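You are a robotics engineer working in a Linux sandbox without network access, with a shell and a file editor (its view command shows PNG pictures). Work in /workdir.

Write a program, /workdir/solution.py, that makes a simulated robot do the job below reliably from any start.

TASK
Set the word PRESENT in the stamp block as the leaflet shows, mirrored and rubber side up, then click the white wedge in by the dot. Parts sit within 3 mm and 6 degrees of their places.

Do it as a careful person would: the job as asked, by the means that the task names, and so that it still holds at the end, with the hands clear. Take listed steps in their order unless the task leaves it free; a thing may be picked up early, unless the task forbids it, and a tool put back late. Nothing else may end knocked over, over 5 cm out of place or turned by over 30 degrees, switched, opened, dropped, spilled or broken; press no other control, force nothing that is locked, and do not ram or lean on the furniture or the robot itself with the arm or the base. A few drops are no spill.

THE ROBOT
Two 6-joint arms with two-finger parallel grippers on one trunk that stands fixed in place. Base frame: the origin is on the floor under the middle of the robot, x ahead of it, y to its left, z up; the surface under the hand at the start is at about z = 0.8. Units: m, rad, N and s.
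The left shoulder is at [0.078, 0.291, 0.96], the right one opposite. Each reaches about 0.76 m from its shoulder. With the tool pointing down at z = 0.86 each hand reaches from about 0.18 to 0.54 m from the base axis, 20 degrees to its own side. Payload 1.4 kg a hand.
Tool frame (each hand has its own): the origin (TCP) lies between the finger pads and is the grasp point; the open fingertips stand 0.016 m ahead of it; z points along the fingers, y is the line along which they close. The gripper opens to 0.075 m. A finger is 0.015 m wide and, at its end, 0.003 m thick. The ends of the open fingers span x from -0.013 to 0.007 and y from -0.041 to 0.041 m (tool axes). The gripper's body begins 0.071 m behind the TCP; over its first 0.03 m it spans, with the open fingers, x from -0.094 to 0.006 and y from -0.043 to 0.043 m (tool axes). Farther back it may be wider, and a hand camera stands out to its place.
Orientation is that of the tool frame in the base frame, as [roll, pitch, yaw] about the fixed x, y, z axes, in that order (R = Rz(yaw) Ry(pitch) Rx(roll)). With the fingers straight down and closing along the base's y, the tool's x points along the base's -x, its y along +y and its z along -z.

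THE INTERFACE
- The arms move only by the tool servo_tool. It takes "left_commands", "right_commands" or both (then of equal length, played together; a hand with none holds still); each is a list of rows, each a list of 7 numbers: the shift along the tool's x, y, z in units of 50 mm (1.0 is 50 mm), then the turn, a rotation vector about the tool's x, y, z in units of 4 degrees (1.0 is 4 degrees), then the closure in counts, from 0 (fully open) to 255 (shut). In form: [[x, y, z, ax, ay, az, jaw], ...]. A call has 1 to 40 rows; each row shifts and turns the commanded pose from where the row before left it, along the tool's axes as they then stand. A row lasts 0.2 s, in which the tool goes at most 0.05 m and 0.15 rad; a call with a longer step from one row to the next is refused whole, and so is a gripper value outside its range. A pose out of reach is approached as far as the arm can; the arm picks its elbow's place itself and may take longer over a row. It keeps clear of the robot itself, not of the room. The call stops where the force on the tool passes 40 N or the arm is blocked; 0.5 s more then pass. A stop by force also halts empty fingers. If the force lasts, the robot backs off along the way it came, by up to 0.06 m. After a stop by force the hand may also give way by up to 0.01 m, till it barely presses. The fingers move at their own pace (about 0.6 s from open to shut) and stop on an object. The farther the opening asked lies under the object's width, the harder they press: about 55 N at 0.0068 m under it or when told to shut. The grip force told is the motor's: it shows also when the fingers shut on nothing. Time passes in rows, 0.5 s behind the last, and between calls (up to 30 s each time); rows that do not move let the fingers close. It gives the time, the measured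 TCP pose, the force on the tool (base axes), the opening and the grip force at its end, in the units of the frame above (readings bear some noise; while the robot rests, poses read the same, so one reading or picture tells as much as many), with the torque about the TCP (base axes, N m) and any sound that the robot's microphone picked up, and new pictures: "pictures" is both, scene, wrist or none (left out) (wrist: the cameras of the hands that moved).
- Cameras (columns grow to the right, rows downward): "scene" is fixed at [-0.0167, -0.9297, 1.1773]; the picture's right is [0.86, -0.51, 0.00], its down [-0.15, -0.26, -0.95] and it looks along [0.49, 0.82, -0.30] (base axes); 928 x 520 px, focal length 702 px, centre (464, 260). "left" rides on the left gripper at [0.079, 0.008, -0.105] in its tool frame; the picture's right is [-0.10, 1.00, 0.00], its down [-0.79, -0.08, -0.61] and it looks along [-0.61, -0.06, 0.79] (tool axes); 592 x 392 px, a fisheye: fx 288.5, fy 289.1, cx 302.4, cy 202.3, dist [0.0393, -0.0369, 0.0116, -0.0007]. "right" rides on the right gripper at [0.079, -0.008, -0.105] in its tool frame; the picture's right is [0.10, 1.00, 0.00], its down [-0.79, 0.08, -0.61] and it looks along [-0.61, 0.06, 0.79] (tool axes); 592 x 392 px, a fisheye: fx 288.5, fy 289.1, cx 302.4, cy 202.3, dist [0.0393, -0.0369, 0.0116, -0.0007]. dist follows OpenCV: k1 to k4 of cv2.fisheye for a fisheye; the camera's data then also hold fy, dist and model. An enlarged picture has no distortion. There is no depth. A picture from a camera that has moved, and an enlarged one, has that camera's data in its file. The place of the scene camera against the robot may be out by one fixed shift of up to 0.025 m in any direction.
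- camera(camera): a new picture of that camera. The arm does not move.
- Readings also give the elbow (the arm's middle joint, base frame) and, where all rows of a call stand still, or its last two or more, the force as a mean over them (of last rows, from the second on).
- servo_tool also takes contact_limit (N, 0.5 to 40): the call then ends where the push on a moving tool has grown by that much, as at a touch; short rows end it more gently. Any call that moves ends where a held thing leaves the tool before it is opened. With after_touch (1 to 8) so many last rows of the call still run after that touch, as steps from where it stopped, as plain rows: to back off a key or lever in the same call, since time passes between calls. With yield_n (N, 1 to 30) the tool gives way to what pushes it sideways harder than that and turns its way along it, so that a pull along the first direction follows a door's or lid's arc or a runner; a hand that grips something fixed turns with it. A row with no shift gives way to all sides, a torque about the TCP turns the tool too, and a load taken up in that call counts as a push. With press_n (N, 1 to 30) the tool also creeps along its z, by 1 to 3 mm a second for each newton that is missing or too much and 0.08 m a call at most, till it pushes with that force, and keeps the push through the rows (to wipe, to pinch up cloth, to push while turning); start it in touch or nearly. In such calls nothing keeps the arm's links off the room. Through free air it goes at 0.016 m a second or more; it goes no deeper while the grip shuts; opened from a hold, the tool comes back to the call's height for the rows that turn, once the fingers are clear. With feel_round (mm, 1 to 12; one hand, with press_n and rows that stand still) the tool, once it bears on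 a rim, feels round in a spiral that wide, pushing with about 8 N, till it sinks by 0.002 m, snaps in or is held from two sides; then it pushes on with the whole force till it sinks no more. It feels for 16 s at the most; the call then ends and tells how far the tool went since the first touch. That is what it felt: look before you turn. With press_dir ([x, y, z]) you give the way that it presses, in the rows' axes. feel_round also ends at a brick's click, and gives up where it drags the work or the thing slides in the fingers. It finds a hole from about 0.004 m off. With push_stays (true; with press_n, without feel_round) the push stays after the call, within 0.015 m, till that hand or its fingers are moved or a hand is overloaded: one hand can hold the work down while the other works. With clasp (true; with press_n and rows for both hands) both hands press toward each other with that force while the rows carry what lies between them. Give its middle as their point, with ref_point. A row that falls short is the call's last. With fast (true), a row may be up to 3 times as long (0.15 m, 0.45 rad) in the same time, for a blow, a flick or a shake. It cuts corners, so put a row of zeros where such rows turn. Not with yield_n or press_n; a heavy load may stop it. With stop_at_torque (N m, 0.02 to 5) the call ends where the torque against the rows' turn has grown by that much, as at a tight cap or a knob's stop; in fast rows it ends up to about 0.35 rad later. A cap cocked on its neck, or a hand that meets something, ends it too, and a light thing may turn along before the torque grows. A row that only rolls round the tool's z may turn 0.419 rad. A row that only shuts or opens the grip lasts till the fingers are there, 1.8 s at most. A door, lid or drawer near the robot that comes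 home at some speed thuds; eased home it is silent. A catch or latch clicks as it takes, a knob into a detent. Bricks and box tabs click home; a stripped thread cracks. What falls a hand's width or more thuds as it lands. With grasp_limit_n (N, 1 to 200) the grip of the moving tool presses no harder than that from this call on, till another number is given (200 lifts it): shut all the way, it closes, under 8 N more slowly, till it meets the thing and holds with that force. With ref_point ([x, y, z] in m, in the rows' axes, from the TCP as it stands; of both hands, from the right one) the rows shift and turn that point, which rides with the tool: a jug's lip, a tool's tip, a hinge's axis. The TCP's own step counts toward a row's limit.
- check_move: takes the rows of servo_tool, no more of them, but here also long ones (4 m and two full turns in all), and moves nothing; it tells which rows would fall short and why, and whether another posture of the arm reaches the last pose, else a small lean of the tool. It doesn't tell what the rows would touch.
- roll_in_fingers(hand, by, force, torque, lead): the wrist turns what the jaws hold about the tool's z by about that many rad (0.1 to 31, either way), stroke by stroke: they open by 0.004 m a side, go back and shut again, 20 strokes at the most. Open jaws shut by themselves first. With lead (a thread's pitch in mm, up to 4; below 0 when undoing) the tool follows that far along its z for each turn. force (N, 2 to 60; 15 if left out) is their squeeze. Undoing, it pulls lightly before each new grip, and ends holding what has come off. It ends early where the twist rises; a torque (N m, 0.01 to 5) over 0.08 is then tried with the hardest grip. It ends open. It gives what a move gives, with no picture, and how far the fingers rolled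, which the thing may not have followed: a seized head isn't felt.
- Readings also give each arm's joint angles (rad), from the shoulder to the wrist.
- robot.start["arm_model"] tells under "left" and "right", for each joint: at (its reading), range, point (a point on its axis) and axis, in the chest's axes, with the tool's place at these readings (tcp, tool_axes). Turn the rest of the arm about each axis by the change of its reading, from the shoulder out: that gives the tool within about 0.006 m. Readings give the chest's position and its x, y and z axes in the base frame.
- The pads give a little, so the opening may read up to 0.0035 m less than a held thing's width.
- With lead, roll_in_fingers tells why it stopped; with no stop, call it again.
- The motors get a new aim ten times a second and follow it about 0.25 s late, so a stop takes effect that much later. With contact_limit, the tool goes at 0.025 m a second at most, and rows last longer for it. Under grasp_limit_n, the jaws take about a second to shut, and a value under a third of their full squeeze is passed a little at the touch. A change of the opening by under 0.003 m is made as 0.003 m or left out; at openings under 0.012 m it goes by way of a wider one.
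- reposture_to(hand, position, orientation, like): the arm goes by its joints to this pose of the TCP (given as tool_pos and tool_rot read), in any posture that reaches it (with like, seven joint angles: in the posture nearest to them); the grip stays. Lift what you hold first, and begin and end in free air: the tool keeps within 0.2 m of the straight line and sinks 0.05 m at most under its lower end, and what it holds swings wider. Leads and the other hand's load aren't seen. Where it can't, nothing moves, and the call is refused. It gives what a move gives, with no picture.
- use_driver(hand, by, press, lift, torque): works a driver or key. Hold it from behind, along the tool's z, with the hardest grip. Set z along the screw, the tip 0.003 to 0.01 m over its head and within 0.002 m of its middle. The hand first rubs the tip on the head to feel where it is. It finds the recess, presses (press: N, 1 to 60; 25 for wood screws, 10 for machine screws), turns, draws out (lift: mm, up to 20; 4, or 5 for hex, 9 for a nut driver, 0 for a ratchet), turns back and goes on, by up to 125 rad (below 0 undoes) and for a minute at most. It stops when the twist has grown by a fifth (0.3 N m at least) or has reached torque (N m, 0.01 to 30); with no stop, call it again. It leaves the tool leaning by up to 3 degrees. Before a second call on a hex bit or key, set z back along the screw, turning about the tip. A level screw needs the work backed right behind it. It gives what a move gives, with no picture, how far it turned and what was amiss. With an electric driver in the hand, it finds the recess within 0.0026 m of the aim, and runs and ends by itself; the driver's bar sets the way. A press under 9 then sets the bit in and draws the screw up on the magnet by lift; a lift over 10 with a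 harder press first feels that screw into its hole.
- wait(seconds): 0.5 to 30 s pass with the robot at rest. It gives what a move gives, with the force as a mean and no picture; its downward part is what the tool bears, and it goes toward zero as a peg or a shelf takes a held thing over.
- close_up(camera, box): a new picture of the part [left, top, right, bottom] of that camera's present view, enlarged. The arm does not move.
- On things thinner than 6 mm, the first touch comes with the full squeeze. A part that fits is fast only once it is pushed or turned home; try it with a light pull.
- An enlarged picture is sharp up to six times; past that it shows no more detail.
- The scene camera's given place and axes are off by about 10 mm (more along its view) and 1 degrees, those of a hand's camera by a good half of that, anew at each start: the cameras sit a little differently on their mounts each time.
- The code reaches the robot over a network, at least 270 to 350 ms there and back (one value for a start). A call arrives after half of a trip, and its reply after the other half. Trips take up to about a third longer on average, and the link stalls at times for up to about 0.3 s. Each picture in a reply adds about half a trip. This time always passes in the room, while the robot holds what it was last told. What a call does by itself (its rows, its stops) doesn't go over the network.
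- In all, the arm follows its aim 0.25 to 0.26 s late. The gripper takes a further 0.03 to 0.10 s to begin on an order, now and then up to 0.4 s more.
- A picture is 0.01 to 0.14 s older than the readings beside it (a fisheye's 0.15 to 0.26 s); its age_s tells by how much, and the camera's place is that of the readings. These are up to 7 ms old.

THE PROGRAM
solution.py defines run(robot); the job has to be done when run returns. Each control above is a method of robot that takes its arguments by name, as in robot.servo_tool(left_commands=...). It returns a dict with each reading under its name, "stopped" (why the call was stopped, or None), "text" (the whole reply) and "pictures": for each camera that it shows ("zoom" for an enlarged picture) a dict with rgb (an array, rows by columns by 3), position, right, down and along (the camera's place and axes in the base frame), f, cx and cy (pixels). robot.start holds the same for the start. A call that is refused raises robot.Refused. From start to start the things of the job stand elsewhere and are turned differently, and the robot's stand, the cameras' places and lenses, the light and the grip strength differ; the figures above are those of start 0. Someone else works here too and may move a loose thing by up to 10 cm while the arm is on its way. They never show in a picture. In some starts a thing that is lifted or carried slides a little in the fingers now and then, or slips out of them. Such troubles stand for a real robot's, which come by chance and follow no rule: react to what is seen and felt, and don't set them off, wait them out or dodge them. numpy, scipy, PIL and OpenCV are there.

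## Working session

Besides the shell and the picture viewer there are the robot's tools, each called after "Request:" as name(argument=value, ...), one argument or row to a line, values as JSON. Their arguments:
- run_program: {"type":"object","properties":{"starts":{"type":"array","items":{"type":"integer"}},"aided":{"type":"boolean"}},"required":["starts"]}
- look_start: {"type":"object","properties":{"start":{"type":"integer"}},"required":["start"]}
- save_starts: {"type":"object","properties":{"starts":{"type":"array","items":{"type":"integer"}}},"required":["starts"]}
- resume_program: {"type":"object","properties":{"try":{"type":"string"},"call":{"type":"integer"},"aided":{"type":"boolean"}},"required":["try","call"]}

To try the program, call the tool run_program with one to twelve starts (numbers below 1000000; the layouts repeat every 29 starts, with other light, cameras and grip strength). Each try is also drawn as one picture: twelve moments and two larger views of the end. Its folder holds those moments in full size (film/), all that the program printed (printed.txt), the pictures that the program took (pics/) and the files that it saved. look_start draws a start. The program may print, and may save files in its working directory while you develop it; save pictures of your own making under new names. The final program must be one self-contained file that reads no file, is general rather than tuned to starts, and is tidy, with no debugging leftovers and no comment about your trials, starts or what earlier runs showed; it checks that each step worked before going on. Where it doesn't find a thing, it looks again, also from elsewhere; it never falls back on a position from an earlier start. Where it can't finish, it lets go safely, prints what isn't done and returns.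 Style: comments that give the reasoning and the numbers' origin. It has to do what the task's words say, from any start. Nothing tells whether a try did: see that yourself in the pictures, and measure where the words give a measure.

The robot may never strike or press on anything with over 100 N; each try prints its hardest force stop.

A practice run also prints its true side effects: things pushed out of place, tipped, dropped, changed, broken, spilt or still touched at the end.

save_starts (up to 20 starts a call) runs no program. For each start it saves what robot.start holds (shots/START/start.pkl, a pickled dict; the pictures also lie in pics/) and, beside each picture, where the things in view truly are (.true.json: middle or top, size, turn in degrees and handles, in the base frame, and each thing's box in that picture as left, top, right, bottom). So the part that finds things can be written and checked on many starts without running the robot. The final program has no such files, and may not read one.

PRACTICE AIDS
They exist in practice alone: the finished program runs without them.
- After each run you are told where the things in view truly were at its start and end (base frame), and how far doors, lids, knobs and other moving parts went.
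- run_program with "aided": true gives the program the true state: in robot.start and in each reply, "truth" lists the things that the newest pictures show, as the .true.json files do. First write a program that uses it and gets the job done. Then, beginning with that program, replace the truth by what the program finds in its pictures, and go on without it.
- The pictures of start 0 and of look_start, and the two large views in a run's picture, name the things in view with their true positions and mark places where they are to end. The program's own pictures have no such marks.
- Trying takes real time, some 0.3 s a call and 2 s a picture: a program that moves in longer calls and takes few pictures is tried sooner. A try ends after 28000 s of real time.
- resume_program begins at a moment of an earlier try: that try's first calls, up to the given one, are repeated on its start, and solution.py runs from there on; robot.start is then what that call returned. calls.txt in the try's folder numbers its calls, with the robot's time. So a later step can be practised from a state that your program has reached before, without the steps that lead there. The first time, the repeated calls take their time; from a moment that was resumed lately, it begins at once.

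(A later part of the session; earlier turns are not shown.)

```bash
cd /workdir && cat src/5_scene.py src/6_room.py
```

```text
# ---------------------------------------------------------------------------------------------
# Finding the fingers, the block, the leaflet and the loose parts
# ---------------------------------------------------------------------------------------------

# A finger's outline as its camera sees it (tool frame, y from the finger's inner face): down the
# outer front edge, across the tip and back up the inner rear edge.
FINGER_OUTLINE = np.array([[7.6, 20.3, -45], [6.5, 7.6, -11.7], [6.0, 3.0, 16], [6.0, 0.4, 16],
                           [-6.7, 0.4, 16.3], [-31.5, 0.4, -18]]) / 1000


def fit_mount(picture, side, opening):
    """The camera's true pose in the tool frame, from the open fingers' outlines; None if unclear."""
    corners = FINGER_OUTLINE + [0, opening / 2, 0]
    edges = np.vstack([segment(a, b, 0.002) for a, b in zip(corners, corners[1:])])
    edges = np.vstack([edges, edges * [1, -1, 1, -1, 1, -1]])
    view = View(picture, nominal_mount(side), [])
    light = view.tone.mean(2)
    pixels, normals = view.edge_normals(np.eye(4), edges)
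    inward = view.pixels(np.c_[np.full(len(edges), -0.005), np.sign(edges[:, 1]) * (opening / 2 + 0.006),
                               np.full(len(edges), -0.02)]) - pixels
    outward = -np.sign(np.median((inward * normals).sum(1)))
    # The mount may be out by some 5 mm, and by more along the view: try all shifts to 3 times that.
    shifts = grid(np.arange(-14, 15), np.arange(-14, 15), np.arange(-24, 25, 3)) / 1000 @ view.pose[:3, :3].T
    places, beside = view.pixels(edges[::3, :3] + shifts[:, None]), 1.5 * outward * normals[::3]
    contrast = (sample(light, places + beside) - sample(light, places - beside)).clip(-1, 3).mean(1)
    T = pose(p=shifts[contrast.argmax()])
    for reach in (3, 2, 1.5, 1.5):
        pixels, normals = view.edge_normals(T, edges)
        offsets = np.arange(-reach - 1, reach + 1.1, 0.25)
        rise = np.gradient(profiles(light, pixels, normals, offsets), axis=1) * 4 * outward
        offset, steepness = nearest_peak(rise, offsets, reach)
        slopes = view.edge_slopes(T, edges, pixels, normals)
        step, _ = robust_step(slopes, offset, 0.3 * ramp(steepness, 0.1, 1), reach / 5,
                              firmness([0.02] * 3 + [0.01] * 3), untwist(inv(T)))
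        T = T @ twist(step)
    fitting = (np.abs(offset - slopes @ step) < 0.5) & (steepness > 0.3)
    return inv(T) @ view.pose if fitting.mean() > 0.65 else None


def plan_view(view, xs, ys, z):
    """The picture laid onto a level plane, rows along x: its points, colours and what is seen."""
    points = grid(xs, ys, [z])
    shape = (len(xs), len(ys))
    return (points.reshape(shape + (3,)), sample(view.rgb, view.pixels(points)).reshape(shape + (3,)),
            view.sees(points).reshape(shape))


def guess_block(view):
    """Likely poses of the block in a view posed in the base frame: a reddish bar on a yellowish board."""
    cell = 0.004
    points, rgb, seen = plan_view(view, np.arange(0.15, 0.85, cell), np.arange(-0.55, 0.55, cell), 0.8 - TABLE_Z - 0.01)
    logs = np.log(rgb + 6)
    red = (logs[..., 0] - logs[..., 1]).clip(0, 0.45)
    yellow = (logs[..., 0] - logs[..., 2]).clip(0, 0.45)
    red, yellow = (np.where(seen, m, m[seen].mean()).astype(np.float32) for m in (red, yellow))
    found = []
    for yaw in rad(np.arange(-30, 31, 6)):
        x, y, _ = (grid(np.arange(-45, 46), np.arange(-72, 73), [0]) * cell @ rot(2, yaw)).T.reshape(3, 91, 145)
        score = 0
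        for image, outside in ((red, np.maximum(np.abs(x) - BLOCK_X, np.abs(y) - BLOCK_Y)),
                               (yellow, np.maximum(np.abs(x - BOARD_MID) - BOARD_X, np.abs(y) - BOARD_Y))):
            inner, ring = outside < 0, (outside > 0.005) & (outside < 0.035)
            score = score + cv2.filter2D(image, -1, (inner / inner.sum() - ring / ring.sum()).astype(np.float32))
        best = np.unravel_index(score.argmax(), score.shape)
        found.append((score[best], pose(rot(2, yaw), points[best] + 0.01 * UP)))
    return [T for _, T in sorted(found, key=lambda pair: -pair[0])[:3]]


def slide_along(view, T, solids, spread):
    """The long edges fit as well at any shift along the slot, so the short ones are tried at each."""
    edges = FIXTURE.edges[FIXTURE.short]
    edges = edges[~hidden(view.eye, apply(T, edges[:, :3]), carried(T, solids))]
    shifts = np.arange(-80, 81) * 0.0005
    poses = T @ pose(p=np.outer(shifts, (0, 1, 0)))
    points = apply(poses, edges[:, :3])
    pixels = view.pixels(points)
    across = unit(view.pixels(apply(poses, edges[:, :3] + 1e-4 * edges[:, 3:])) - pixels)[..., ::-1] * [0.7, -0.7]
    steepness = norm(sample(view.tone, pixels + across) - sample(view.tone, pixels - across), axis=-1) / 1.4
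    seen = view.sees(points.reshape(-1, 3)).reshape(steepness.shape)
    votes = (seen * (ramp(steepness, 0.1, 0.6) - 0.3)).sum(1)
    # A shift has to win six points more than staying does, and yet more if it is beyond the spread.
    return poses[(votes - 6 * ramp(np.abs(shifts), 0, 0.004) - 0.15 * (shifts / spread) ** 2).argmax()]


def fit_fixture(view, covariance, solids, rough, ends):
    """How the block and board seem displaced in a view, the covariance of that, and the share of
    their edges that fit. If rough, their colours first draw the fit in from 30 pixels away.
    Without ends, only the edges along the slot are used."""
    T, prior = np.eye(4), np.linalg.inv(covariance)
    logs = np.log(view.tone ** 2 + 4)
    red, yellow = (logs[..., 0] - logs[..., 1]).clip(0, 0.45), (logs[..., 0] - logs[..., 2]).clip(-0.1, 0.4)
    for reach in (30, 24, 16, 10) * rough + (6, 4, 5, 3, 3):
        if reach == 5 and ends:
            T = slide_along(view, T, solids, np.sqrt(covariance[1, 1]))
        ok = view.sees(apply(T, FIXTURE.edges[:, :3]), carried(T, solids)) & (ends | ~FIXTURE.short)
        if reach > 6:                              # only where the block and the board end
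            far = (np.cross(FIXTURE.edges[:, 3:], UP) * (view.eye - FIXTURE.edges[:, :3])).sum(1) < 0
            ok &= np.isin(FIXTURE.names, ("foot", "board foot")) | np.isin(FIXTURE.names, ("rim", "board")) & far
        if ok.sum() < 30:
            return np.eye(4), covariance, 0.0
        edges = FIXTURE.edges[ok]
        pixels, normals = view.edge_normals(T, edges)
        if reach > 6:
            offsets = np.arange(-reach - 5.0, reach + 5.5)
            of_board = np.isin(FIXTURE.names[ok], ("board", "board foot"))[:, None]
            sums = np.where(of_board, *(profiles(m, pixels, normals, offsets) for m in (yellow, red))).cumsum(1)
            rise = (sums[:, :-10] + sums[:, 10:] - 2 * sums[:, 5:-5]) / 5
            offset, height = nearest_peak(rise, offsets[5:-5] + 0.5, reach)
            weights, scale = ramp(height, 0, 0.12) ** 2, reach / 6
        else:
            offset, steepness = find_edges(view, pixels, normals, reach)
            weights, scale = ramp(steepness, 0, 0.6) ** 2, reach / 4
        slopes = view.edge_slopes(T, edges, pixels, normals)
        # Neighbouring points of an edge err alike, so five count as one.
        step, information = robust_step(slopes, offset, weights / 5, scale, prior, untwist(inv(T)))
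        T = T @ twist(step)
    fits, short = (np.abs(offset - slopes @ step) < 1) & (weights > 0.1), FIXTURE.short[ok]
    share = min((fits[kind].sum() + 4) / (kind.sum() + 5) for kind in (short, ~short))
    return T, np.linalg.inv(information), share


# The leaflet's stand (origin in the middle of its foot): a sheet that leans back by 30 degrees.
LEAFLET_FOOT, LEAFLET_LENGTH, LEAFLET_HALF = -0.099, 0.309, 0.21
# Its brown drawings of the block, as corners in mm: to the left of its middle, and up the sheet.
LEAFLET_DRAWINGS = [[(192, 212), (102, 201), (105, 173), (194, 187)], [(87, 200), (-203, 200), (-203, 152), (87, 160)],
                    [(197, 77), (118, 69), (124, 17), (197, 26)], [(88, 103), (-48, 87), (-45, 45), (90, 63)],
                    [(-62, 88), (-199, 88), (-199, 49), (-62, 49)]]


def find_leaflet(views):
    """The pose of the leaflet's stand beside the board, and how well its drawings match."""
    across, up, _ = grid(np.arange(-200, 201, 12), np.arange(8, 240, 12), [0]).T
    brown = np.array([any(cv2.pointPolygonTest(np.float32(d), (a, u), False) > 0 for d in LEAFLET_DRAWINGS)
                      for a, u in zip(across, up)]) * 1.0
    sheet = np.c_[LEAFLET_FOOT + up / 2000, across / 1000, 0.002 + up / 1000 * np.cos(rad(30))]
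    centre = np.array([-0.04, -0.5, 0.0])
    for span in ((0.13, 0.12, 0.27), (0.02, 0.02, 0.05)):
        places = centre + grid(*(np.linspace(-s, s, 13) for s in span))
        poses = pose(rot(2, places[:, 2]), np.c_[places[:, :2], np.full(len(places), TABLE_Z)])
        points = apply(poses, sheet)
        match = 0
        for view in views:
            pixels = view.pixels(points)
            chroma, brightness = view.chroma(sample(blur(view.rgb, 1.5), pixels))
            height, width = view.rgb.shape[:2]
            seen = (brightness > -1.3) & (np.abs(pixels - [width / 2, height / 2]) < [width / 2, height / 2]).all(-1)
            looks_brown = ramp(chroma[..., 0], 0.06, 0.18)
            match = match + (seen * (looks_brown - 0.3) * (brown - brown.mean())).mean(1) / brown.var()
        centre = places[match.argmax()]
    return poses[match.argmax()], match.max()


def colour_spots(view, colours):
    """For each colour, the places on or round the board where the picture shows a patch of it
    that is about as large as a part. The wedge (None) stands out only against the board."""
    cell = 0.002
    points, rgb, seen = plan_view(view, np.arange(-0.26, 0.2, cell), np.arange(-0.36, 0.36, cell), -0.016)
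    found = {}
    for colour in colours:
        patch = view.likeness(rgb, colour)[BODY] * seen
        if colour is None:
            behind = view.eye + (points - view.eye) * (BOARD_Z - view.eye[2]) / (-0.016 - view.eye[2])
            patch *= (ground(behind) > TABLE_Z) * (norm(view.chroma(rgb)[0], axis=-1) < 0.2)
            patch = cv2.morphologyEx(patch, cv2.MORPH_OPEN, np.ones((3, 3)))
        if colour == "orange":                     # the block's brown is much the same hue
            patch *= 1 - 0.8 * hidden(view.eye, (points - 0.007 * UP).reshape(-1, 3), FIXTURE.solids[1:], 0.002).reshape(seen.shape)
        amount = blur(patch, 0.008 / cell)
        peaks = (amount == cv2.dilate(amount, np.ones((11, 11)))) & (amount > 0.1)
        found[colour] = points[peaks][np.argsort(-amount[peaks])[:3]]
    return found
# ---------------------------------------------------------------------------------------------
# What the arms must keep clear of
# ---------------------------------------------------------------------------------------------

TIP = grid((0.006, -0.0065), (0, 0.003), [0.016])  # a fingertip's corners; y from its inner face


def hand_balls(opening):
    """Balls (x, y, z, radius) in the tool frame that stand for the gripper and its camera. Away
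    from the fingertips the radius includes room for a degree or two of error."""
    balls = []
    # Sections of a finger: z, rear x, thickness, radius.
    for z, back, thick, radius in ((0.016, -0.0065, 0.003, 0), (0.008, -0.012, 0.0045, 0), (0, -0.018, 0.006, 0),
                                   (-0.012, -0.027, 0.008, 0.001), (-0.026, -0.041, 0.013, 0.002),
                                   (-0.04, -0.057, 0.019, 0.003), (-0.051, -0.09, 0.022, 0.003)):
        xs = np.linspace(back, 0.006, 2 + int((0.006 - back) / 0.016))
        for s in (1, -1):
            balls += [(x, s * (opening / 2 + thick), z, radius) for x in xs]
            balls += [(x, s * opening / 2, z, radius) for x in (xs[0], xs[-1])]
    balls += [(*p, 0.005) for p in grid(np.linspace(-0.092, 0.004, 5), (-0.045, -0.022, 0, 0.022, 0.045), [-0.068])]
    balls += [(*p, 0.008) for p in grid((-0.09, -0.044, 0.002), (-0.042, 0.042), [-0.09])]
    balls += [(x, y, z, 0.005) for x, z in ((0.099, -0.114), (0.082, -0.13), (0.086, -0.1)) for y in (-0.017, 0.017)]
    balls += [(x, 0, -0.116, 0.012) for x in (0.015, 0.04, 0.065)]
    balls += [(-0.044, 0, z, 0.038) for z in (-0.11, -0.14, -0.17)]
    return np.array(balls)


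# Balls on the forearm and on the wrist's first link, by their place in the chain of links().
ARM_BALLS = {2: np.array([(x, 0, 0.06, 0.045) for x in (0.05, 0.1, 0.15, 0.2, 0.245)]),
             3: np.array([(0.035, 0, 0.04, 0.04), (0.074, 0, 0.06, 0.043), (0.074, 0, 0.0, 0.035)])}


def sheet_corners(leaflet):
    """The leaflet's sheet, taken as 14 mm thick so that it cannot slip between the hand's balls."""
    corners = grid((-0.006, 0.008), (-LEAFLET_HALF - 0.003, LEAFLET_HALF + 0.003), (0, LEAFLET_LENGTH))
    return apply(leaflet @ pose(rot(1, rad(30)), (LEAFLET_FOOT, 0, 0)), corners)


class Room:
    """The surroundings as convex solids."""

    def __init__(self, parts, leaflet, base, parked):
        """parts: those that stand in the way; base: the robot's; parked: the other hand's tool pose."""
        things = [grid((BOARD_MID - BOARD_X, BOARD_MID + BOARD_X), (-BOARD_Y, BOARD_Y), (-0.1, BOARD_Z)),
                  grid((-BLOCK_X, BLOCK_X), (-BLOCK_Y, BLOCK_Y), (-0.1, 0)),
                  # The painter's things behind the board: pens and a lid close by, then a jar, then bottles.
                  grid((0.145, 0.5), (-0.6, 0.6), (-0.1, TABLE_Z + 0.02)),
                  grid((0.086, 0.5), (0.165, 0.26), (-0.1, TABLE_Z + 0.016)),
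                  grid((0.135, 0.5), (0.08, 0.2), (-0.1, TABLE_Z + 0.09)),
                  grid((0.24, 0.5), (-0.6, 0.6), (-0.1, 0.25)),
                  apply(base, grid((0, 0.17), (-0.46, 0.46), (0.8, 0.9))),       # the beam that bears the arms
                  apply(parked, grid((-0.11, 0.11), (-0.07, 0.07), (-0.3, 0.03)))]
        things += [grid((-CLEAT_X, CLEAT_X), (s * SLOT_Y, s * CLEAT_Y), (-0.1, CLEAT_Z)) for s in (1, -1)]
        # A stamp's rubber is narrower than its body, so its box ends at the plate.
        things += [apply(part.pose, grid((-1, 1), (-1, 1), (-1, 0.9)) * part.half) for part in parts]
        # The stand: its sheet, its foot plate, and the space between its two props.
        things += [sheet_corners(leaflet),
                   apply(leaflet, grid((LEAFLET_FOOT, -LEAFLET_FOOT), (-LEAFLET_HALF, LEAFLET_HALF), (-0.1, 0.003))),
                   apply(leaflet, [(x, y, z) for x, z in ((-0.099, 0), (0.03, 0.22), (0.099, 0)) for y in (-0.135, 0.135)])]
        self.sheet = solid(sheet_corners(leaflet))
        self.things = [(corners.min(0) - 0.07, corners.max(0) + 0.07, solid(corners).astype(np.float32))
                       for corners in things]

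    def gaps(self, points):
        """The distance of each point from the nearest solid, up to 7 cm."""
        flat = points.reshape(-1, 3).astype(np.float32)
        x, y, z = np.ascontiguousarray(flat.T)
        gaps = np.minimum(z - TABLE_Z, 0.07)
        for low, high, planes in self.things:
            near = np.flatnonzero((x > low[0]) & (x < high[0]) & (y > low[1]) & (y < high[1]) & (z < high[2]))
            beyond = planes[:, :3] @ flat[near].T + planes[:, 3:]
            gaps[near] = np.minimum(gaps[near], norm(beyond.clip(0), axis=0) + beyond.max(0).clip(None, 0))
        return gaps.reshape(points.shape[:-1])
```

```bash
cd /workdir && cat src/7_hand.py
```

```text
# ---------------------------------------------------------------------------------------------
# One arm with its gripper and camera
# ---------------------------------------------------------------------------------------------

class Setback(Exception):
    """A step did not work out; the job looks again and goes on from what it finds."""


FULL_OPENING = 0.075
# A moving joint trails its command by its friction: this far (rad), as measured in slow steps.
LAG = np.array([0.0045, 0.016, 0.009, 0.0095, 0.01, 0.0068])
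# How far the readings may be out before any picture: each joint's zero, the arm's base against
# the block, and a rest at the tool that changes with the posture.
ERROR_SPREAD = np.r_[[0.035] * 6, 0.025, 0.025, 0.012, 0.01, 0.01, 0.1, [0.0015] * 3, [0.007] * 3]


class Hand:
    """Moves one arm, and learns from its pictures where that arm truly is."""

    def __init__(self, robot, side):
        self.robot, self.side = robot, side
        self.mount = nominal_mount(side)
        self.base = np.eye(4)                      # the base frame in the block's, once that is found
        self.errors, self.covariance = np.zeros(18), np.diag(ERROR_SPREAD ** 2)
        self.clicked = False
        self.read(robot.start)
        self.command = self.pictured = self.joints
        self.sag = np.zeros(6)                     # the middle of each joint's friction band
        self.heading = np.zeros(6)                 # to which side of that band each joint leans
        self.in_step = False                       # whether command is what the robot aims at
        self.jaw = FULL_OPENING
        self.load = None                           # the held part, and its pose in the tool frame
        self.home = ik(side, pose(attitude(0, 8), (0.24, 0.33 * SIDES[side], 1.03)))

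    # ----- Where the arm is

    def read(self, reply):
        self.reply = reply
        turn = Rotation.from_euler("xyz", reply[f"{self.side}_tool_rot"]).as_matrix()
        self.reading = pose(turn, reply[f"{self.side}_tool_pos"])
        self.joints = ik(self.side, self.reading)
        self.opening = reply[f"{self.side}_opening"]
        self.clicked |= any(sound in str(reply.get("heard")) for sound in ("snap", "click"))

    def tool_at(self, q, errors=None):
        errors = self.errors if errors is None else errors
        return twist(errors[..., 6:12]) @ self.base @ fk(self.side, q + errors[..., :6]) @ twist(errors[..., 12:])

    @property
    def tool(self):
        return self.tool_at(self.joints)

    def solve(self, T):
        """The joint readings at which the tool truly stands at T."""
        base = twist(self.errors[6:12]) @ self.base
        return ik(self.side, inv(base) @ T @ inv(twist(self.errors[12:]))) - self.errors[:6]

    def clearances(self, q, room, opening, load=None):
        """The gap between the room and each ball of the arm, the hand and its load."""
        chain = links(self.side, q + self.errors[:6])
        base = twist(self.errors[6:12]) @ self.base
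        balls = hand_balls(opening)
        if load:
            corners = grid((-1, 0, 1), (-1, 0, 1), (-1, 1)) * load[0].half
            balls = np.vstack([balls, np.c_[apply(load[1], corners), np.zeros(len(corners))]])
        groups = [(self.tool_at(q), balls)] + [(base @ chain[k], group) for k, group in ARM_BALLS.items()]
        points = np.concatenate([apply(T, group[:, :3]) for T, group in groups], -2)
        return room.gaps(points) - np.concatenate([group[:, 3] for _, group in groups])

    def strain(self, T, room, opening, lift=0.03):
        """A cost of tool poses: nil with room all round, infinite where the arm cannot stand or
        cannot rise straight up by lift."""
        q = self.solve(T)
        slack = np.minimum(joint_room(q), joint_room(self.solve(pose(p=lift * UP) @ T)))
        cost = np.full(len(T), np.inf)
        # 0.05 rad leave room for the friction band and for small corrections.
        ok = np.flatnonzero(slack > 0.05)
        for chunk in np.array_split(ok, len(ok) // 1500 + 1) if len(ok) else []:
            gaps = self.clearances(q[chunk], room, opening)
            cost[chunk] = np.where(gaps.min(1) > 0.001, 0.25 * (ramp(gaps, 0.008, 0) ** 2).sum(1), np.inf)
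        return cost + ramp(slack, 0.2, 0.05) ** 2

    # ----- Seeing

    def view_of(self, picture):
        fingers = carried(inv(self.mount), finger_solids(self.opening))
        return View(picture, self.tool @ self.mount, fingers)

    def picture(self):
        return self.robot.camera(camera=self.side)["pictures"][self.side]

    def look(self, solids):
        """A new picture, placed by the block and board in it."""
        view = self.view_of(self.picture())
        self.place(view, solids)
        return view

    def place(self, view, solids):
        """Fits a view to the block and lets a Kalman filter put the misfit down to the arm's errors."""
        kept = np.r_[np.ones(12), [np.exp(-norm(self.joints - self.pictured) / 0.5) * 0.9] * 6]
        self.errors = self.errors * kept
        self.covariance = self.covariance * np.outer(kept, kept) + np.diag((1 - kept ** 2) * ERROR_SPREAD ** 2)
        self.pictured = self.joints
        view.pose = self.tool @ self.mount
        slopes = untwist(self.tool_at(self.joints, self.errors + 1e-5 * np.eye(18)) @ inv(self.tool)).T * 1e5
        before = slopes @ self.covariance @ slopes.T
        unsure = np.trace(before[:3, :3]) > 0.008 ** 2
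        for rough, ends in [(True, True)] if unsure else [(False, True), (True, True), (False, False)]:
            shift, after, share = fit_fixture(view, before, solids, rough, ends)
            if share > 0.68:
                gain = self.covariance @ slopes.T @ np.linalg.inv(before)
                self.errors = self.errors + gain @ untwist(inv(shift))
                self.covariance = self.covariance - gain @ (before - after) @ gain.T
                view.pose, view.placed = inv(shift) @ view.pose, True
                break
        view.balance()
        log("  place", self.side, "share %.2f" % share, "rough" * rough + "long" * (not ends), (untwist(inv(self.tool) @ shift @ self.tool) * 1e3).round(1))
        return view.placed

    def doubt_base(self):
        """The board lies loose, and a push on the block may have slid it by a millimetre or two."""
        self.covariance[[6, 7, 11], [6, 7, 11]] += np.array([0.0015, 0.0015, 0.005]) ** 2

    def enlarge(self, view, point, size):
        """A close-up of size (m) across round a point of the view just taken."""
        half = int(np.clip(view.scale(point) * size * 500, 48, 190))
        limit = np.array(view.rgb.shape[1::-1]) - half
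        x, y = np.clip(view.pixels(point), half, limit).astype(int).tolist()
        reply = self.robot.close_up(camera=self.side, box=[x - half, y - half, x + half, y + half])
        zoom = View(reply["pictures"]["zoom"], view.pose, view.fingers)
        zoom.board_colour = view.board_colour
        return zoom

    # ----- Moving

    def rows(self, commands):
        T = fk(self.side, np.vstack([self.command, commands]))
        steps = untwist(inv(T[:-1]) @ T[1:])
        jaw = round(255 * (1 - self.jaw / FULL_OPENING))
        return np.c_[steps[:, :3] / 0.05, np.degrees(steps[:, 3:]) / 4, np.full(len(steps), jaw)].tolist()

    def send(self, commands, **options):
        """Plays joint commands, a row each. A stop ends it with a Setback."""
        for first in range(0, len(commands), 40):
            batch = commands[first:first + 40]
            try:
                self.read(self.robot.servo_tool(**{f"{self.side}_commands": self.rows(batch)}, **options))
            except self.robot.Refused as refusal:
                raise Setback(f"a move was refused: {refusal}") from None
            self.command = batch[-1]
            if "out of reach" in self.reply["text"]:
                self.in_step = False
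            if self.reply["stopped"]:
                self.rest()
                raise Setback(f"the {self.side} arm stopped: {self.reply['stopped']}")

    def rest(self):
        """After the robot has moved by its own rules, its aim is only known to be near the reading."""
        self.command, self.heading, self.in_step = self.joints, np.zeros(6), False

    def get_in_step(self):
        """Rows are relative, so in free air the aim is set anew by an absolute move on the spot."""
        q = np.clip(self.command, JOINT_LOW + 0.02, JOINT_HIGH - 0.02)
        T = fk(self.side, q)
        try:
            self.read(self.robot.reposture_to(
                hand=self.side, position=T[:3, 3].tolist(), like=self.reply[f"{self.side}_joint angles"],
                orientation=Rotation.from_matrix(T[:3, :3]).as_euler("xyz").tolist()))
            self.command, self.in_step = q, True
        except self.robot.Refused:
            pass

    def between(self, a, b, step):
        """Joint angles from a (left out) to b, at most step apart at the tool. The tool turns
        accordingly slowly, and never by the 0.15 rad that a row is allowed."""
        T = fk(self.side, np.linspace(a, b, 9))
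        moves = untwist(inv(T[:-1]) @ T[1:])
        count = 8 * max(norm(moves[:, :3], axis=1).max() / step, norm(moves[:, 3:], axis=1).max() / min(0.13, 6 * step))
        return np.linspace(a, b, int(count) + 2)[1:]

    def follow(self, path, step=0.04, free=True):
        """Goes through joint readings, each command leading its joint by the friction band. A move
        in free air also shows where the middle of that band lies."""
        commands, start, expected = [self.command], self.joints, self.joints
        for q in path:
            self.heading = np.clip(self.heading + (q - start) / 0.0015, -1, 1)
            command = np.clip(q + self.sag + LAG * self.heading, JOINT_LOW + 0.015, JOINT_HIGH - 0.015)
            if len(commands) > 1 and step > 0.02:  # the arm trails by a row, and would cut the corner
                commands.append(commands[-1])
            commands.extend(self.between(commands[-1], command, step))
            start, expected = q, np.clip(expected, command - self.sag - LAG, command - self.sag + LAG)
        # A gentle end and a row at rest, or the soft arm would still swing in the next picture.
        self.send([*commands[1:-1], *self.between(*commands[-2:], 0.008), commands[-1]])
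        log("  follow", ((self.joints - expected) * 1e3).round(), (self.sag * 1e3).round(), free, self.in_step)
        if free and self.in_step:                  # each landing scatters, so it is believed only a little
            self.sag += 0.15 * (expected - self.joints).clip(-0.015, 0.015)

    def straight(self, T, step=0.012, free=True):
        """Moves the tool along a line to T, which has to lie close by."""
        start = self.tool
        move = untwist(inv(start) @ T)
        shares = np.linspace(0, 1, int(norm(move[:3]) / 0.012) + 2)[1:]
        path = self.solve(start @ twist(shares[:, None] * move))
        if joint_room(path).min() < -0.1 or norm(move[3:]) > rad(35):
            raise Setback("a pose is out of reach")
        self.follow(path, step, free)

    def settle(self, T, tolerance, free=True):
        """Corrects until the fingertips are within tolerance (x, y, z) of their place at T.
        Each move lands up to 2 mm off by chance, so a third correction would be no better."""
        for _ in range(2):
            miss = (self.tool - T)[:3] @ [0, 0, 0.012, 1]
            log("  settle", (miss * 1e3).round(1))
            if (np.abs(miss) > tolerance).any():
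                self.straight(T, free=free)

    def way_out(self, T, height, room, opening):
        """The shift that lifts the tool from T by height, within the plane between the fingers:
        upright if there is room, else aslant, as under the leaning leaflet."""
        upward = UP - T[:3, 1] * T[2, 1]
        upward = upward / upward[2] if upward[2] > 0.5 else UP
        shifts = height * (upward + np.outer((0, 0.35, -0.35, 0.7, -0.7), unit(np.cross(T[:3, 1], UP))))
        q = self.solve(pose(p=shifts[:, None] * np.linspace(0, 1, 5)[:, None]) @ T)
        gaps = self.clearances(q.reshape(-1, 6), room, opening, self.load).reshape(len(shifts), 5, -1)
        lack = (np.minimum(gaps[:, :1], 0.01) - gaps).max((1, 2))      # of 1 cm, or of what there is at T
        return shifts[(lack + 0.001 * np.array([0, 1, 1, 2, 2]) + 0.1 * (-joint_room(q).min(1)).clip(0)).argmin()]

    def rise(self, height, room):
        """Lifts the hand, as far as the joints allow."""
        shift = self.way_out(self.tool, height, room, self.opening)
        path = self.solve(pose(p=np.linspace(0, 1, 5)[1:, None] * shift) @ self.tool)
        path = path[path[:, 2] > 0.3]
        if len(path):
            self.follow(np.clip(path, JOINT_LOW + 0.02, JOINT_HIGH - 0.02), 0.015)

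    def set_jaw(self, opening):
        self.jaw = min(opening, FULL_OPENING)
        self.send([self.command] * 2)

    def is_empty(self):
        """Whether the fingers have shut on nothing: no part is thinner than 14 mm."""
        return self.opening < 0.008

    def route(self, goal, room, opening, margin):
        """The shortest of some simple joint paths to the goal that keeps this far from the room, if any."""
        start, s = self.joints, SIDES[self.side]

        def shifted(q, shift):
            moved = self.solve(pose(p=shift) @ self.tool_at(q))
            return np.clip(moved if moved[2] > 0.3 else q, JOINT_LOW + 0.03, JOINT_HIGH - 0.03)

        def keeps_clear(a, b):
            key = a.tobytes() + b.tobytes()
            if key not in known:
                qs = np.vstack([a, self.between(a, b, 0.012)])
                tools, needed = self.tool_at(qs)[:, :3, 3], margin
                for place, there in ends:          # near the ends, no more room is asked than there is
                    needed = np.minimum(needed, there - 0.003 + margin * norm(tools - place, axis=1)[:, None] / 0.075)
                known[key] = (self.clearances(qs, room, opening, self.load) > needed).all()
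            return known[key]

        known = {}
        ends = [(self.tool_at(q)[:3, 3], self.clearances(q, room, opening, self.load)) for q in (start, goal)]
        # An end is left or reached from above, along the leaflet's slope, or from beside the leaflet.
        shifts = [0.03 * UP, 0.07 * UP, 0.12 * UP, (0.025, 0, 0.04), (0, 0.04, 0.005), (0.01, 0.08, 0.03), (-0.05, 0.02, 0.02)]
        exits, entries = ([[]] + [[q] for q in (shifted(end, shift) for shift in shifts) if keeps_clear(end, q)]
                          for end in (start, goal))
        middles = self.solve(pose(attitude(-25 * s, np.array([15, 25, 25, 25])),
                                  [(-0.1, 0.06 * s, 0.12), (-0.08, 0, 0.16), (-0.15, 0.02 * s, 0.2), (-0.04, -0.05 * s, 0.12)]))
        middles = [[]] + [[q] for q in middles if joint_room(q) > 0.03] + [[shifted((start + goal) / 2, 0.06 * UP)], [self.home]]
        paths = [[start] + out + middle + into + [goal] for out, middle, into in product(exits, middles, entries)]
        for path in sorted(paths, key=lambda path: norm(np.diff(path, axis=0), axis=1).sum()):
            if all(map(keeps_clear, path, path[1:])):
                return path[1:]
        return None

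    def travel(self, goal, room):
        """Goes to the goal with 15 mm to spare all round or, failing that, slowly with 6."""
        if not self.in_step:
            self.get_in_step()
        for margin, step in ((0.015, 0.04), (0.006, 0.021)):
            path = self.route(goal, room, self.opening if self.load else self.jaw, margin)
            if path:
                return self.follow(path, step)
        raise Setback(f"the {self.side} arm has no free way")
```

```bash
cd /workdir && cat src/8_plan.py
```

```text
# ---------------------------------------------------------------------------------------------
# Planning grasps
# ---------------------------------------------------------------------------------------------

GRASP_STEP = rad(5)
SPARE_OPENING = 0.016                              # 8 mm beside each finger on the way down
INSERT_DEPTH = 0.007                               # deep enough for the slot to guide a part that is let go
INSERT_GAP = 0.007                                 # to its neighbour: along the slot, pictures may be 3 mm out
# Turns about the closing line, in grasp steps, from which a part let go still falls onto the face
# that was meant, and their costs. Even the wedge on its narrow foot tips over only at 20 degrees.
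ASKEW = [(0, 0.0), (1, 0.3), (-1, 0.3), (2, 0.9), (-2, 0.9)]


class Grasps:
    """All the tool's orientations in a part's frame: the line that it closes along, which way
    round, and its turn about that line. Lines 0 to 2 are the part's axes; further ones serve to
    fetch it by its edges from where no hand can stand square to it."""

    def __init__(self, part, oblique):
        turns, widths = [], []
        for line in [*np.eye(3), *oblique]:
            z = unit(np.cross(line, np.eye(3)[np.abs(line).argmin()]))
            about = Rotation.from_rotvec(np.outer(np.arange(72) * GRASP_STEP, line)).as_matrix()
            turns += [about @ np.c_[np.cross(y, z), y, z] for y in (line, -line)]
            widths.append(np.ptp(part.skin @ line))
        self.turns, self.widths = np.vstack(turns), np.array(widths)
        self.lines = np.repeat(np.arange(len(widths)), 144)


def tilt_of(R):
    """How far the fingers lean toward the camera's side, in degrees."""
    return np.degrees(np.arctan2(-R[..., 2, 0], -R[..., 2, 2]))


def usable(R):
    """Whether the tool may stand so by the table: beyond -40 degrees its heel touches, beyond 55
    its camera. Its fingers must also close about level."""
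    return (np.abs(tilt_of(R) - 7.5) < 48) & (np.abs(R[..., 2, 1]) < 0.45)


def grasp_pose(part, T, turn, width, start=None):
    """The tool's pose, turned as given in the part's frame, that takes a part at T by its top
    11 mm or so; and how far the fingertips then reach below that top. The pads start over the
    part's middle, or at start (part's frame), and are drawn up from there."""
    heights = apply(T, part.skin)[..., 2]
    top, bottom = heights.max(-1), heights.min(-1)
    tips = np.vstack([(TIP + [0, y, 0]) * [1, s, 1] for s in (1, -1) for y in (width / 2, (width + SPARE_OPENING) / 2)])
    tool = T @ pose(turn, turn @ [0.002, 0, -0.01] if start is None else start)
    corners = apply(tool, tips)
    under = np.max([ground(corners + offset) for offset in grid((-0.002, 0.002), (-0.002, 0.002), [0])], 0)
    wanted = bottom + np.clip(top - bottom - 0.011, 0, 0.012)
    # The tips stay 3.5 mm off the ground, or just 2 where a part stands out little from the slot.
    under += np.clip(top[..., None] - under - 0.007, 0.002, 0.0035)
    rise = np.maximum(wanted - corners[..., 2].min(-1), (under - corners[..., 2]).max(-1)).clip(0)
    upward = UP - tool[..., :3, 1] * tool[..., 2:3, 1]             # within the plane between the fingers
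    tool[..., :3, 3] += upward * (rise / upward[..., 2])[..., None]
    return tool, top - corners[..., 2].min(-1) - rise


def grasp_costs(hand, part, grasps, poses, room):
    """The cost of each grasp for a part at each of the poses."""
    R = poses[:, None, :3, :3] @ grasps.turns
    costs = np.full(R.shape[:2], np.inf)
    for line, width in enumerate(grasps.widths):
        which, grasp = np.nonzero(usable(R) & (grasps.lines == line))
        if len(which):
            tools, depth = grasp_pose(part, poses[which], grasps.turns[grasp], width)
            blind = hidden((tools @ hand.mount)[:, :3, 3], poses[which, :3, 3], [room.sheet], 0.004)
            costs[which, grasp] = (hand.strain(tools, room, width + SPARE_OPENING) + 1.5 * blind
                                   + np.where(depth > 0.0035, 2.5 * ramp(depth, 0.01, 0.0035) ** 2, np.inf)
                                   + 0.3 * ramp(np.abs(tilt_of(tools[:, :3, :3])), 15, 50) ** 2
                                   + 4 * np.abs(tools[:, 2, 1]) + 0.5 * (line == 2) + 1.5 * (line > 2))
    return costs


def slot_poses(part, y):
    """The part's poses in the slot: letter upright as seen from the robot, and for a part that is
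    alike either way also half turned."""
    yaws = rad([-90, 90][:1 + part.symmetric])
    return pose(rot(2, yaws), (0, y, part.half[2] - INSERT_DEPTH))


def insertion_strain(hand, tools, room):
    """The camera must see the slot from above, so leaning toward it costs."""
    return hand.strain(tools, room, 2 * PART_Y + 0.002, 0.035) + 3.5 * ramp(tilt_of(tools[:, :3, :3]), 15, 50)


def free_places(room, count=7):
    """Well-spread places on the board with the most room round them."""
    points = grid(np.arange(-0.11, 0.051, 0.01), np.arange(-0.2, 0.201, 0.01), [BOARD_Z])
    ring = np.vstack([[0, 0, 0]] + [rot(2, np.arange(12) * np.pi / 6) @ [r, 0, 0] for r in (0.012, 0.026, 0.04, 0.055)])
    blocked = room.gaps(points[:, None] + ring + 0.006 * UP) < 0.004
    radius = np.where(blocked, norm(ring, axis=1), 0.07).min(1) + 0.01 * (1 - blocked.mean(1))
    places = []
    while len(places) < count and radius.max() > 0.025:
        places.append(points[radius.argmax()])
        radius[norm(points - places[-1], axis=1) < 0.055] = 0
    return np.array(places).reshape(-1, 3)


class Plan:
    """The cheapest chain of grasps that takes a part from where it lies into the slot, by way of
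    set-downs on free places of the board where one grasp does not do."""

    def __init__(self, hands, part, y, rooms, tried):
        self.part, self.goals = part, slot_poses(part, y)
        level = rot(2, rad(np.arange(0, 180, 15)))[..., 0] @ part.pose[:3, :3]
        level = level[np.abs(level).max(1) < 0.98]
        costs = [grasp_costs(hand, part, Grasps(part, level), part.pose[None], room) for hand, room in zip(hands, rooms)]
        costs = np.reshape(costs, (len(hands), -1, 144)).min((0, 2))[3:]
        grasps = Grasps(part, level[np.argsort(costs)[:4]])
        faces = [np.eye(3)]
        if part.pose[2, 2] < 0.8:                  # it needs turning over, maybe in two goes
            faces += [rot(1, np.pi / 2), rot(1, -np.pi / 2)] + [rot(0, np.pi / 2), rot(0, -np.pi / 2)] * bool(part.colour)
        if part.pose[2, 2] < -0.5:
            faces.append(rot(0, np.pi))
        turns = (rot(2, rad(np.arange(0, 360, 30)))[:, None] @ faces).reshape(-1, 3, 3)
        self.stops = part.settled(pose(turns, free_places(rooms[0])[:, None]).reshape(-1, 4, 4))
        standing = part.settled(pose(p=(-0.08, 0, 0)))

        take, put, insert = [], [], []
        for hand, room in zip(hands, rooms):
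            costs = grasp_costs(hand, part, grasps, np.concatenate([self.stops, part.pose[None]]), room)
            take.append(costs)
            by_turn = costs[:-1].reshape(len(self.stops), -1, 72)
            put.append(np.min([np.roll(by_turn, k, 2) + extra for k, extra in ASKEW], 0).reshape(costs[:-1].shape))
            insert.append(np.full(len(grasps.turns), np.inf))
            ok = usable(grasps.turns) & (grasps.lines == 1)
            held = inv(standing) @ grasp_pose(part, standing, grasps.turns[ok], 2 * PART_Y)[0]
            insert[-1][ok] = np.min([insertion_strain(hand, goal @ held, room) for goal in self.goals], 0)
        take, put, insert = np.hstack(take), np.hstack(put), np.hstack(insert)

        # Each grasp costs 2. onward: the cost of going on with a grasp once the part is held in it.
        onward = insert
        for _ in range(4):
            self.remaining = 2 + (take[:-1] + onward).min(1)
            onward = np.minimum(insert, (put + self.remaining[:, None]).min(0))
        total = take[-1] + onward

        def alike(hand, R, angle):
            cosine = (np.einsum("gij,ij->g", part.pose[:3, :3] @ grasps.turns, R) - 1) / 2
            return np.concatenate([(cosine > np.cos(rad(angle))) & (other is hand) for other in hands])

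        for hand, R in tried:                      # after a failure, prefer another way
            total[alike(hand, R, 22)] += 1.5
        for _ in range(20):                        # the cheapest grasp to which a way leads
            best = total.argmin()
            if not np.isfinite(total[best]):
                break
            which, grasp = divmod(best, len(grasps.turns))
            self.hand, self.turn, self.square = hands[which], grasps.turns[grasp], grasps.lines[grasp] < 3
            self.width = grasps.widths[grasps.lines[grasp]]
            # The fingers must sit high enough on the part for the way that it will stand next, too.
            after = standing if onward[best] == insert[best] else self.stops[(put[:, best] + self.remaining).argmin()]
            self.start = (inv(after) @ grasp_pose(part, after, self.turn, self.width)[0])[:3, 3]
            hand, opening = self.hand, self.width + SPARE_OPENING
            self.approach = hand.way_out(self.tool(), 0.03, rooms[which], opening)
            if hand.route(hand.solve(pose(p=self.approach) @ self.tool()), rooms[which], opening, 0.006):
                log("plan", part.name, "%.2f" % total[best], hand.side, self.turn[:, 1], "tilt %.0f" % tilt_of(self.tool()[:3, :3]), self.approach * 1e3)
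                return
            total[alike(hand, self.tool()[:3, :3], 12)] = np.inf
        raise Setback(f"no grasp reaches the {part.name}")

    def tool(self):
        """The tool's pose for the first grasp, from the part's latest pose."""
        return grasp_pose(self.part, self.part.pose, self.turn, self.width, self.start)[0]

    def destination(self, held, room):
        """For the part as it truly sits in the hand: the cost of going on, whether that is straight
        into the slot, and the pose to bring it to."""
        across = abs(held[1, 1]) > 0.97            # held by the faces that meet the slot's walls
        direct = insertion_strain(self.hand, self.goals @ inv(held), room) if across else [np.inf]
        options = [(np.min(direct), True, self.goals[np.argmin(direct)])]
        for k, extra in ASKEW:
            turned = inv(held)[:3, :3] @ rot(1, k * GRASP_STEP) @ held[:3, :3]
            poses = self.part.settled(self.stops @ pose(turned))
            tools = poses @ inv(held)
            ok = np.flatnonzero(usable(tools[:, :3, :3]) & np.isfinite(self.remaining))
            if len(ok):
                costs = self.hand.strain(tools[ok], room, self.width + 0.012) + extra + self.remaining[ok]
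                options.append((costs.min(), False, poses[ok[costs.argmin()]]))
        return min(options, key=lambda option: option[0])
```

```bash
cd /workdir && sed -n 1,300p src/9_job.py
```

```text
# ---------------------------------------------------------------------------------------------
# Looking
# ---------------------------------------------------------------------------------------------

# Scores of merit(): in close-ups true poses get over 0.6 and false ones under 0.55; wide pictures
# show less, and what they suggest is always checked in a close-up before it is gripped.
SURE, LIKELY = 0.57, 0.48


class Bench:
    """What is known of the things on the table, and the looking that keeps it true."""

    def __init__(self, robot):
        self.hands = [Hand(robot, side) for side in SIDES]
        self.hand = self.hands[0]                  # the one at work; the other waits at home
        self.word = [Part(*entry) for entry in WORD]
        self.stamps, self.wedge = self.word[:-1], self.word[-1]
        self.parts = self.word + [Part(*entry) for entry in SPARES]
        self.leaflet = None
        self.ruled_out = []                        # colours and places that proved to be no part

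    def others(self, part=None):
        return [other for other in self.parts if other.pose is not None and other is not part]

    def solids(self, part=None):
        """What may hide this part: the block, the board, the leaflet and all other parts."""
        poses = [(other, other.pose) for other in self.others(part) if not other.lost]
        if self.hand.load and self.hand.load[0] is not part:
            poses.append((self.hand.load[0], self.hand.tool @ self.hand.load[1]))
        return FIXTURE.solids + [solid(sheet_corners(self.leaflet))] + [carried(T, [other.solid])[0] for other, T in poses]

    def room(self, part=None, hand=None):
        """All but this part. A lost one still counts where it was, in case it was only overlooked."""
        hand = hand or self.hand
        other = self.hands[hand is self.hands[0]]
        return Room(self.others(part), self.leaflet, hand.base, other.tool_at(other.home))

    def use(self, hand):
        if hand is not self.hand:
            self.hand.travel(self.hand.home, self.room())
            self.hand = hand

    # ----- The first look round

    def leave_start(self):
        """Brings both hands home, away from the leaflet's stand, which is as high as they are."""
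        for hand in self.hands:
            hand.get_in_step()
            start = hand.reading
            x, y, z = start[:3, 3]
            places = []
            if z < 0.95:
                # A low hand has the leaning sheet over it or before it, and steps out first.
                places = [(x, y + 0.11, z), (x - 0.1, y + 0.11, z + 0.1)] if x > 0.4 else [(x - 0.06, y, z)]
                places.append((min(x - 0.06, 0.28), places[-1][1], 1.03))
            hand.follow([ik(hand.side, pose(start[:3, :3], place)) for place in places] + [hand.home], 0.025)

    def calibrate(self, hand):
        """Finds the camera's true place on the gripper, against several backgrounds if need be."""
        mounts = []
        for shift in (None, (0, 0), (0.04, -0.08), (-0.03, -0.04), (0.04, 0)):
            if shift is None:
                picture = hand.robot.start["pictures"][hand.side]
            else:
                place = (shift[0], shift[1] * SIDES[hand.side], 0)
                hand.follow([ik(hand.side, pose(p=place) @ fk(hand.side, hand.home))])
                picture = hand.picture()
            mounts += [mount for mount in [fit_mount(picture, hand.side, hand.opening)] if mount is not None]
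            if len(mounts) == 2:
                break
        if not mounts:
            raise Setback(f"the {hand.side} camera does not show the fingers clearly")
        hand.mount = mounts[0] @ twist(untwist(inv(mounts[0]) @ mounts[-1]) / 2)

    def find_block(self, hand):
        """Looks for the block from one high place after another."""
        s = SIDES[hand.side]
        for x, y, yaw in ((0.33, 0.12, -25), (0.3, 0.03, -10), (0.27, 0.2, -10), (0.33, 0.18, -45), (0.27, 0.1, 0)):
            hand.follow([ik(hand.side, pose(attitude(yaw * s, 10), (x, y * s, 1.0)))])
            picture = hand.picture()
            for guess in guess_block(hand.view_of(picture)):
                hand.base = inv(guess)
                view = hand.view_of(picture)
                if hand.place(view, FIXTURE.solids):
                    return view
            hand.base = np.eye(4)
        raise Setback("the stamp block was not found")

    def survey(self):
        """Finds the cameras' places, the block and the leaflet."""
        self.leave_start()
        for hand in self.hands:
            self.calibrate(hand)
        left, right = self.hands
        views = [self.find_block(left)]
        # From its home the right hand sees the leaflet, and mostly the block too.
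        right.base = twist(left.errors[6:12]) @ left.base
        views.append(right.look(FIXTURE.solids))
        if not views[-1].placed:
            left.follow([left.home])
            right.base = np.eye(4)
            self.find_block(right)
            right.follow([right.home])
            views[-1] = right.look(FIXTURE.solids)
        for shift in ((0, 0.08, 0), (0.02, 0.14, 0.02), None):
            self.leaflet, match = find_leaflet(views)
            log("leaflet", self.leaflet[:2, 3], match)
            if match > 0.7 or shift is None:       # its drawings in full view give about 1.1
                break
            right.follow([ik(right.side, pose(p=shift) @ fk(right.side, right.home))])
            views.append(right.look(FIXTURE.solids))
            right.follow([right.home])
        self.notice(views[0])

    def look_round(self):
        """Finds the parts that show in two looks over the board."""
        for point in ((-0.05, 0.1, BOARD_Z), (-0.05, -0.13, BOARD_Z)):
            self.go_and_see(np.array(point), 0.27)
            self.examine(self.look())
        return True

    # ----- Looking for parts

    def go_and_see(self, point, distance, wanted=UP, seen_from=(), part=None):
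        """Brings a camera to where it sees a point, or a part there, from about the wanted
        direction, and from elsewhere than before."""
        yaws, tilts, offs = grid(np.arange(-120, 121, 15), np.arange(-35, 21, 5), (4, 12, 20)).T
        R = attitude(yaws, tilts)
        options = []
        for hand in self.hands:
            # The point is to show so many degrees above the picture's middle, where the fingers end.
            rays = (R @ hand.mount[:3, :3] @ rot(0, rad(offs)))[..., 2]
            room = self.room(hand=hand)
            for reach in distance * np.array([1, 1.2, 1.5]):
                eyes = point - reach * rays
                tools = pose(R, eyes - R @ hand.mount[:3, 3])
                q = hand.solve(tools)
                ok = np.flatnonzero(joint_room(q) > 0.06)
                ok = ok[hand.clearances(q[ok], room, FULL_OPENING).min(1, initial=1) > 0.02]
                # Seen from 20 degrees aside, a part shows its sides as well as its top.
                cost = ((np.arccos(-rays[ok] @ wanted) - rad(20)) / rad(20)) ** 2
                for eye in seen_from:
                    cost += 4 * ramp(norm(rays[ok] - unit(point - eye), axis=1), 0.6, 0.2)
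                cost += 3 * hidden(point, eyes[ok], self.solids(part) if part else []) + 8 * hidden(point, eyes[ok], [room.sheet], 0.015)
                block = apply(inv(tools[ok] @ hand.mount), grid([0], (-BLOCK_Y, 0, BLOCK_Y), [0]))
                slopes = block[..., :2] / block[..., 2:].clip(0.01)
                cost += 1 - ((np.abs(slopes[..., 0]) < 1.2) & (np.abs(slopes[..., 1] + 0.25) < 0.45)).mean(1)
                cost += 0.4 * norm(q[ok] - hand.joints, axis=1) + 0.7 * (hand is not self.hand) + 3 * (reach / distance - 1)
                options += [(c, hand, q[k]) for c, k in zip(cost, ok)]
        for _, hand, q in sorted(options, key=lambda option: option[0])[:48:4]:
            if hand.route(q, self.room(hand=hand), FULL_OPENING, 0.006):
                self.use(hand)
                hand.jaw = FULL_OPENING
                return hand.travel(q, self.room())
        raise Setback("no camera can be brought to see that place")

    def look(self):
        """A picture by the hand at work, from which all that is known is brought up to date."""
        view = self.hand.look(self.solids())
        if view.placed:
            self.notice(view)
        return view

    def notice(self, view):
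        """Marks loose stamps that are no longer where they were as lost, and looks for the lost ones."""
        for part in self.others():
            if part.lost or part.seated or not part.colour:
                continue
            solids, middle = self.solids(part), part.pose[:3, 3]
            if view.scale(middle) < 0.9 or view.sees(apply(part.pose, part.skin[::7]), solids).mean() < 0.6:
                continue
            likeness = view.likeness(sample(view.rgb, view.pixels(apply(part.pose, part.spots))), part.colour)
            if likeness[[BODY, RUBBER]].max(0).mean() < 0.06:
                log("  gone", part.name, middle)
                part.lost = True
            elif view.scale(middle) > 1.35 * part.detail:
                self.adopt([part], view, [middle])
        lost = [part for part in self.parts if part.lost and part.colour]
        spots = colour_spots(view, {part.colour for part in lost}) if lost else {}
        for part in lost:
            self.adopt([part], view, spots[part.colour])

    def is_open(self, part, place):
        """Whether a place is neither another part's nor ruled out for this one."""
        taken = [other.pose[:3, 3] for other in self.others(part) if not other.lost]
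        taken += [spot for colour, spot in self.ruled_out if colour == part.colour]
        if self.hand.load:
            taken.append((self.hand.tool @ self.hand.load[1])[:3, 3])
        on_block = (np.abs(place[:2]) < (BLOCK_X, BLOCK_Y)).all()
        return all(norm(place - spot) > 0.013 for spot in taken) and (part in self.word or not on_block)

    def adopt(self, parts, view, places, least=LIKELY):
        """Takes the best pose that any of these parts has near any of the places, if it is good enough."""
        found = [(*locate([view], part, place, 10, self.solids(part))[0], part)
                 for part, place in product(parts, places) if self.is_open(part, place)]
        found = [(score, T, part) for score, T, part in found if score > least and self.is_open(part, T[:3, 3])]
        if found:
            score, T, part = max(found, key=lambda entry: entry[0])
            part.pose, part.detail, part.lost = T, view.scale(T[:3, 3]), False
            log("  adopt", part.name, "%.2f" % score, describe(T, part))

    def examine(self, view, on_paper=False):
        """Checks in close-ups what might be a lost part. On the board the wedge shows as a pale
        patch, as does a stamp from straight above; on the white paper it shows by its edges alone."""
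        colours = sorted({part.colour for part in self.parts if part.lost and part.colour}) + [None]
        spots = colour_spots(view, colours)
        if on_paper:
            strip = outline(rectangle(BOARD_X + 0.022, BOARD_Y + 0.022, TABLE_Z + 0.008, BOARD_MID), 0.033)[:, :3]
            strip = strip[view.sees(strip, self.solids()) & (norm(strip - view.eye, axis=1) < 0.3)]
            found = sorted((locate([view], self.wedge, place, 24, self.solids())[0] for place in strip), key=lambda pair: -pair[0])
            log("  paper", [("%.2f" % score, (T[:2, 3] * 1e3).round()) for score, T in found[:4]])
            spots[None] = [*spots[None], *[T[:3, 3] for score, T in found if score > LIKELY and self.is_open(self.wedge, T[:3, 3])][:3]]
        for colour, places in spots.items():
            for place in places:
                parts = [part for part in self.parts if part.lost and colour in (None, part.colour) and self.is_open(part, place)]
                if parts:
                    self.adopt(parts, self.hand.enlarge(view, place, 0.075), [place], SURE)

    def search(self, part):
        """Looks where the part was last, then over the board and the table round it, until
        something like it turns up."""
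        places = [(0.06, -0.13), (-0.1, -0.16), (0.06, 0.02), (-0.12, 0.0), (-0.1, 0.17), (0.04, 0.17), (0, -0.25)]
        for distance in (0.23, 0.19, 0.3):
            for x, y in [part.pose[:2, 3]] + places if part.pose is not None else places:
                self.go_and_see(np.array([x, y, BOARD_Z]), distance)
                view = self.look()
                if part.lost:
                    self.examine(view, on_paper=part is self.wedge)
                if not part.lost:
                    return
            self.ruled_out.clear()
        raise Setback(f"the {part.name} was not found")

    def inspect(self, part):
        """Finds how a part lies, in close-ups from as many sides as it takes to be sure."""
        zooms = []
        for _ in range(9):
            if part.lost:
                zooms = []
                self.search(part)
            before = part.pose[:3, 3]
            wanted = unit(UP + 0.8 * part.pose[:3, 2] * bool(part.colour))
            self.go_and_see(before, 0.17, wanted, [zoom.eye for zoom in zooms], part)
            view = self.look()
            if norm(part.pose[:3, 3] - before) > 0.025:             # it has turned up elsewhere
                zooms = []
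                continue
            zooms.insert(0, self.hand.enlarge(view, part.pose[:3, 3], 0.075))
            solids = self.solids(part)
            found = locate(zooms, part, part.pose[:3, 3], 14, solids)
            for axis in range(3):                  # the same box, the other way round
                T = fit_resting(zooms, part, found[0][1] @ pose(rot(axis, np.pi)), solids)
                found.append((merit(zooms, part, T, solids), T))
            score, T = max(found, key=lambda pair: pair[0])
            rival = max((other for other, A in found if difference(part, A, T) > 0.005), default=0)
            log("inspect", part.name, self.hand.side, "%.2f rival %.2f" % (score, rival), describe(T, part), show(zooms[0], part, T))
            if score > SURE - 0.1:
                part.pose, part.detail, part.lost = T, zooms[0].scale(T[:3, 3]), False
            if score > SURE and (score - rival > 0.05 or len(zooms) == 3):
                return
            if score < SURE - 0.1 or len(zooms) == 3:
                self.ruled_out.append((part.colour, before))
                part.lost = True
        raise Setback(f"the {part.name} could not be made out")


# ---------------------------------------------------------------------------------------------
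# The job
# ---------------------------------------------------------------------------------------------

class Job(Bench):
    """Takes the parts to the slot, one after the other."""

    # ----- Taking and putting down

    def check_place(self, part):
        """Refines a part's pose from where the hand stands, just before it is gripped."""
        before = part.pose
        view, solids = self.look(), self.solids(part)
        if view.sees(apply(before, part.skin), solids).mean() < 0.5:
            log("check", part.name, "hidden")
            return                                 # hidden from here; the grip will tell
        zoom = self.hand.enlarge(view, before[:3, 3], 0.06)
        score, T = locate_near(zoom, part, before, solids)
        log("check", part.name, "%.2f" % score, "%.1f" % (difference(part, T, before) * 1e3), describe(T, part), show(zoom, part, T))
        if score < 0.52:
            raise Setback(f"the {part.name} is not as it was")
        part.pose, part.lost = T, False

    def check_load(self):
        """Finds how the held part sits in the fingers now. False if the picture does not tell."""
        hand = self.hand
        part, held = hand.load
        view = self.look()
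        if hand.is_empty():
            raise Setback(f"the {part.name} has slipped out")
        zoom = hand.enlarge(view, (hand.tool @ held)[:3, 3], 0.06)
        score, now = locate_held(zoom, part, hand.tool, held, self.solids(part))
        log("load", part.name, "%.2f" % score, ((now - held)[:3, 3] * 1e3).round(1), (untwist(now @ inv(held))[4] * 1e3).round(), describe(hand.tool @ now, part), show(zoom, part, hand.tool @ now))
        if score > 0.45:
```

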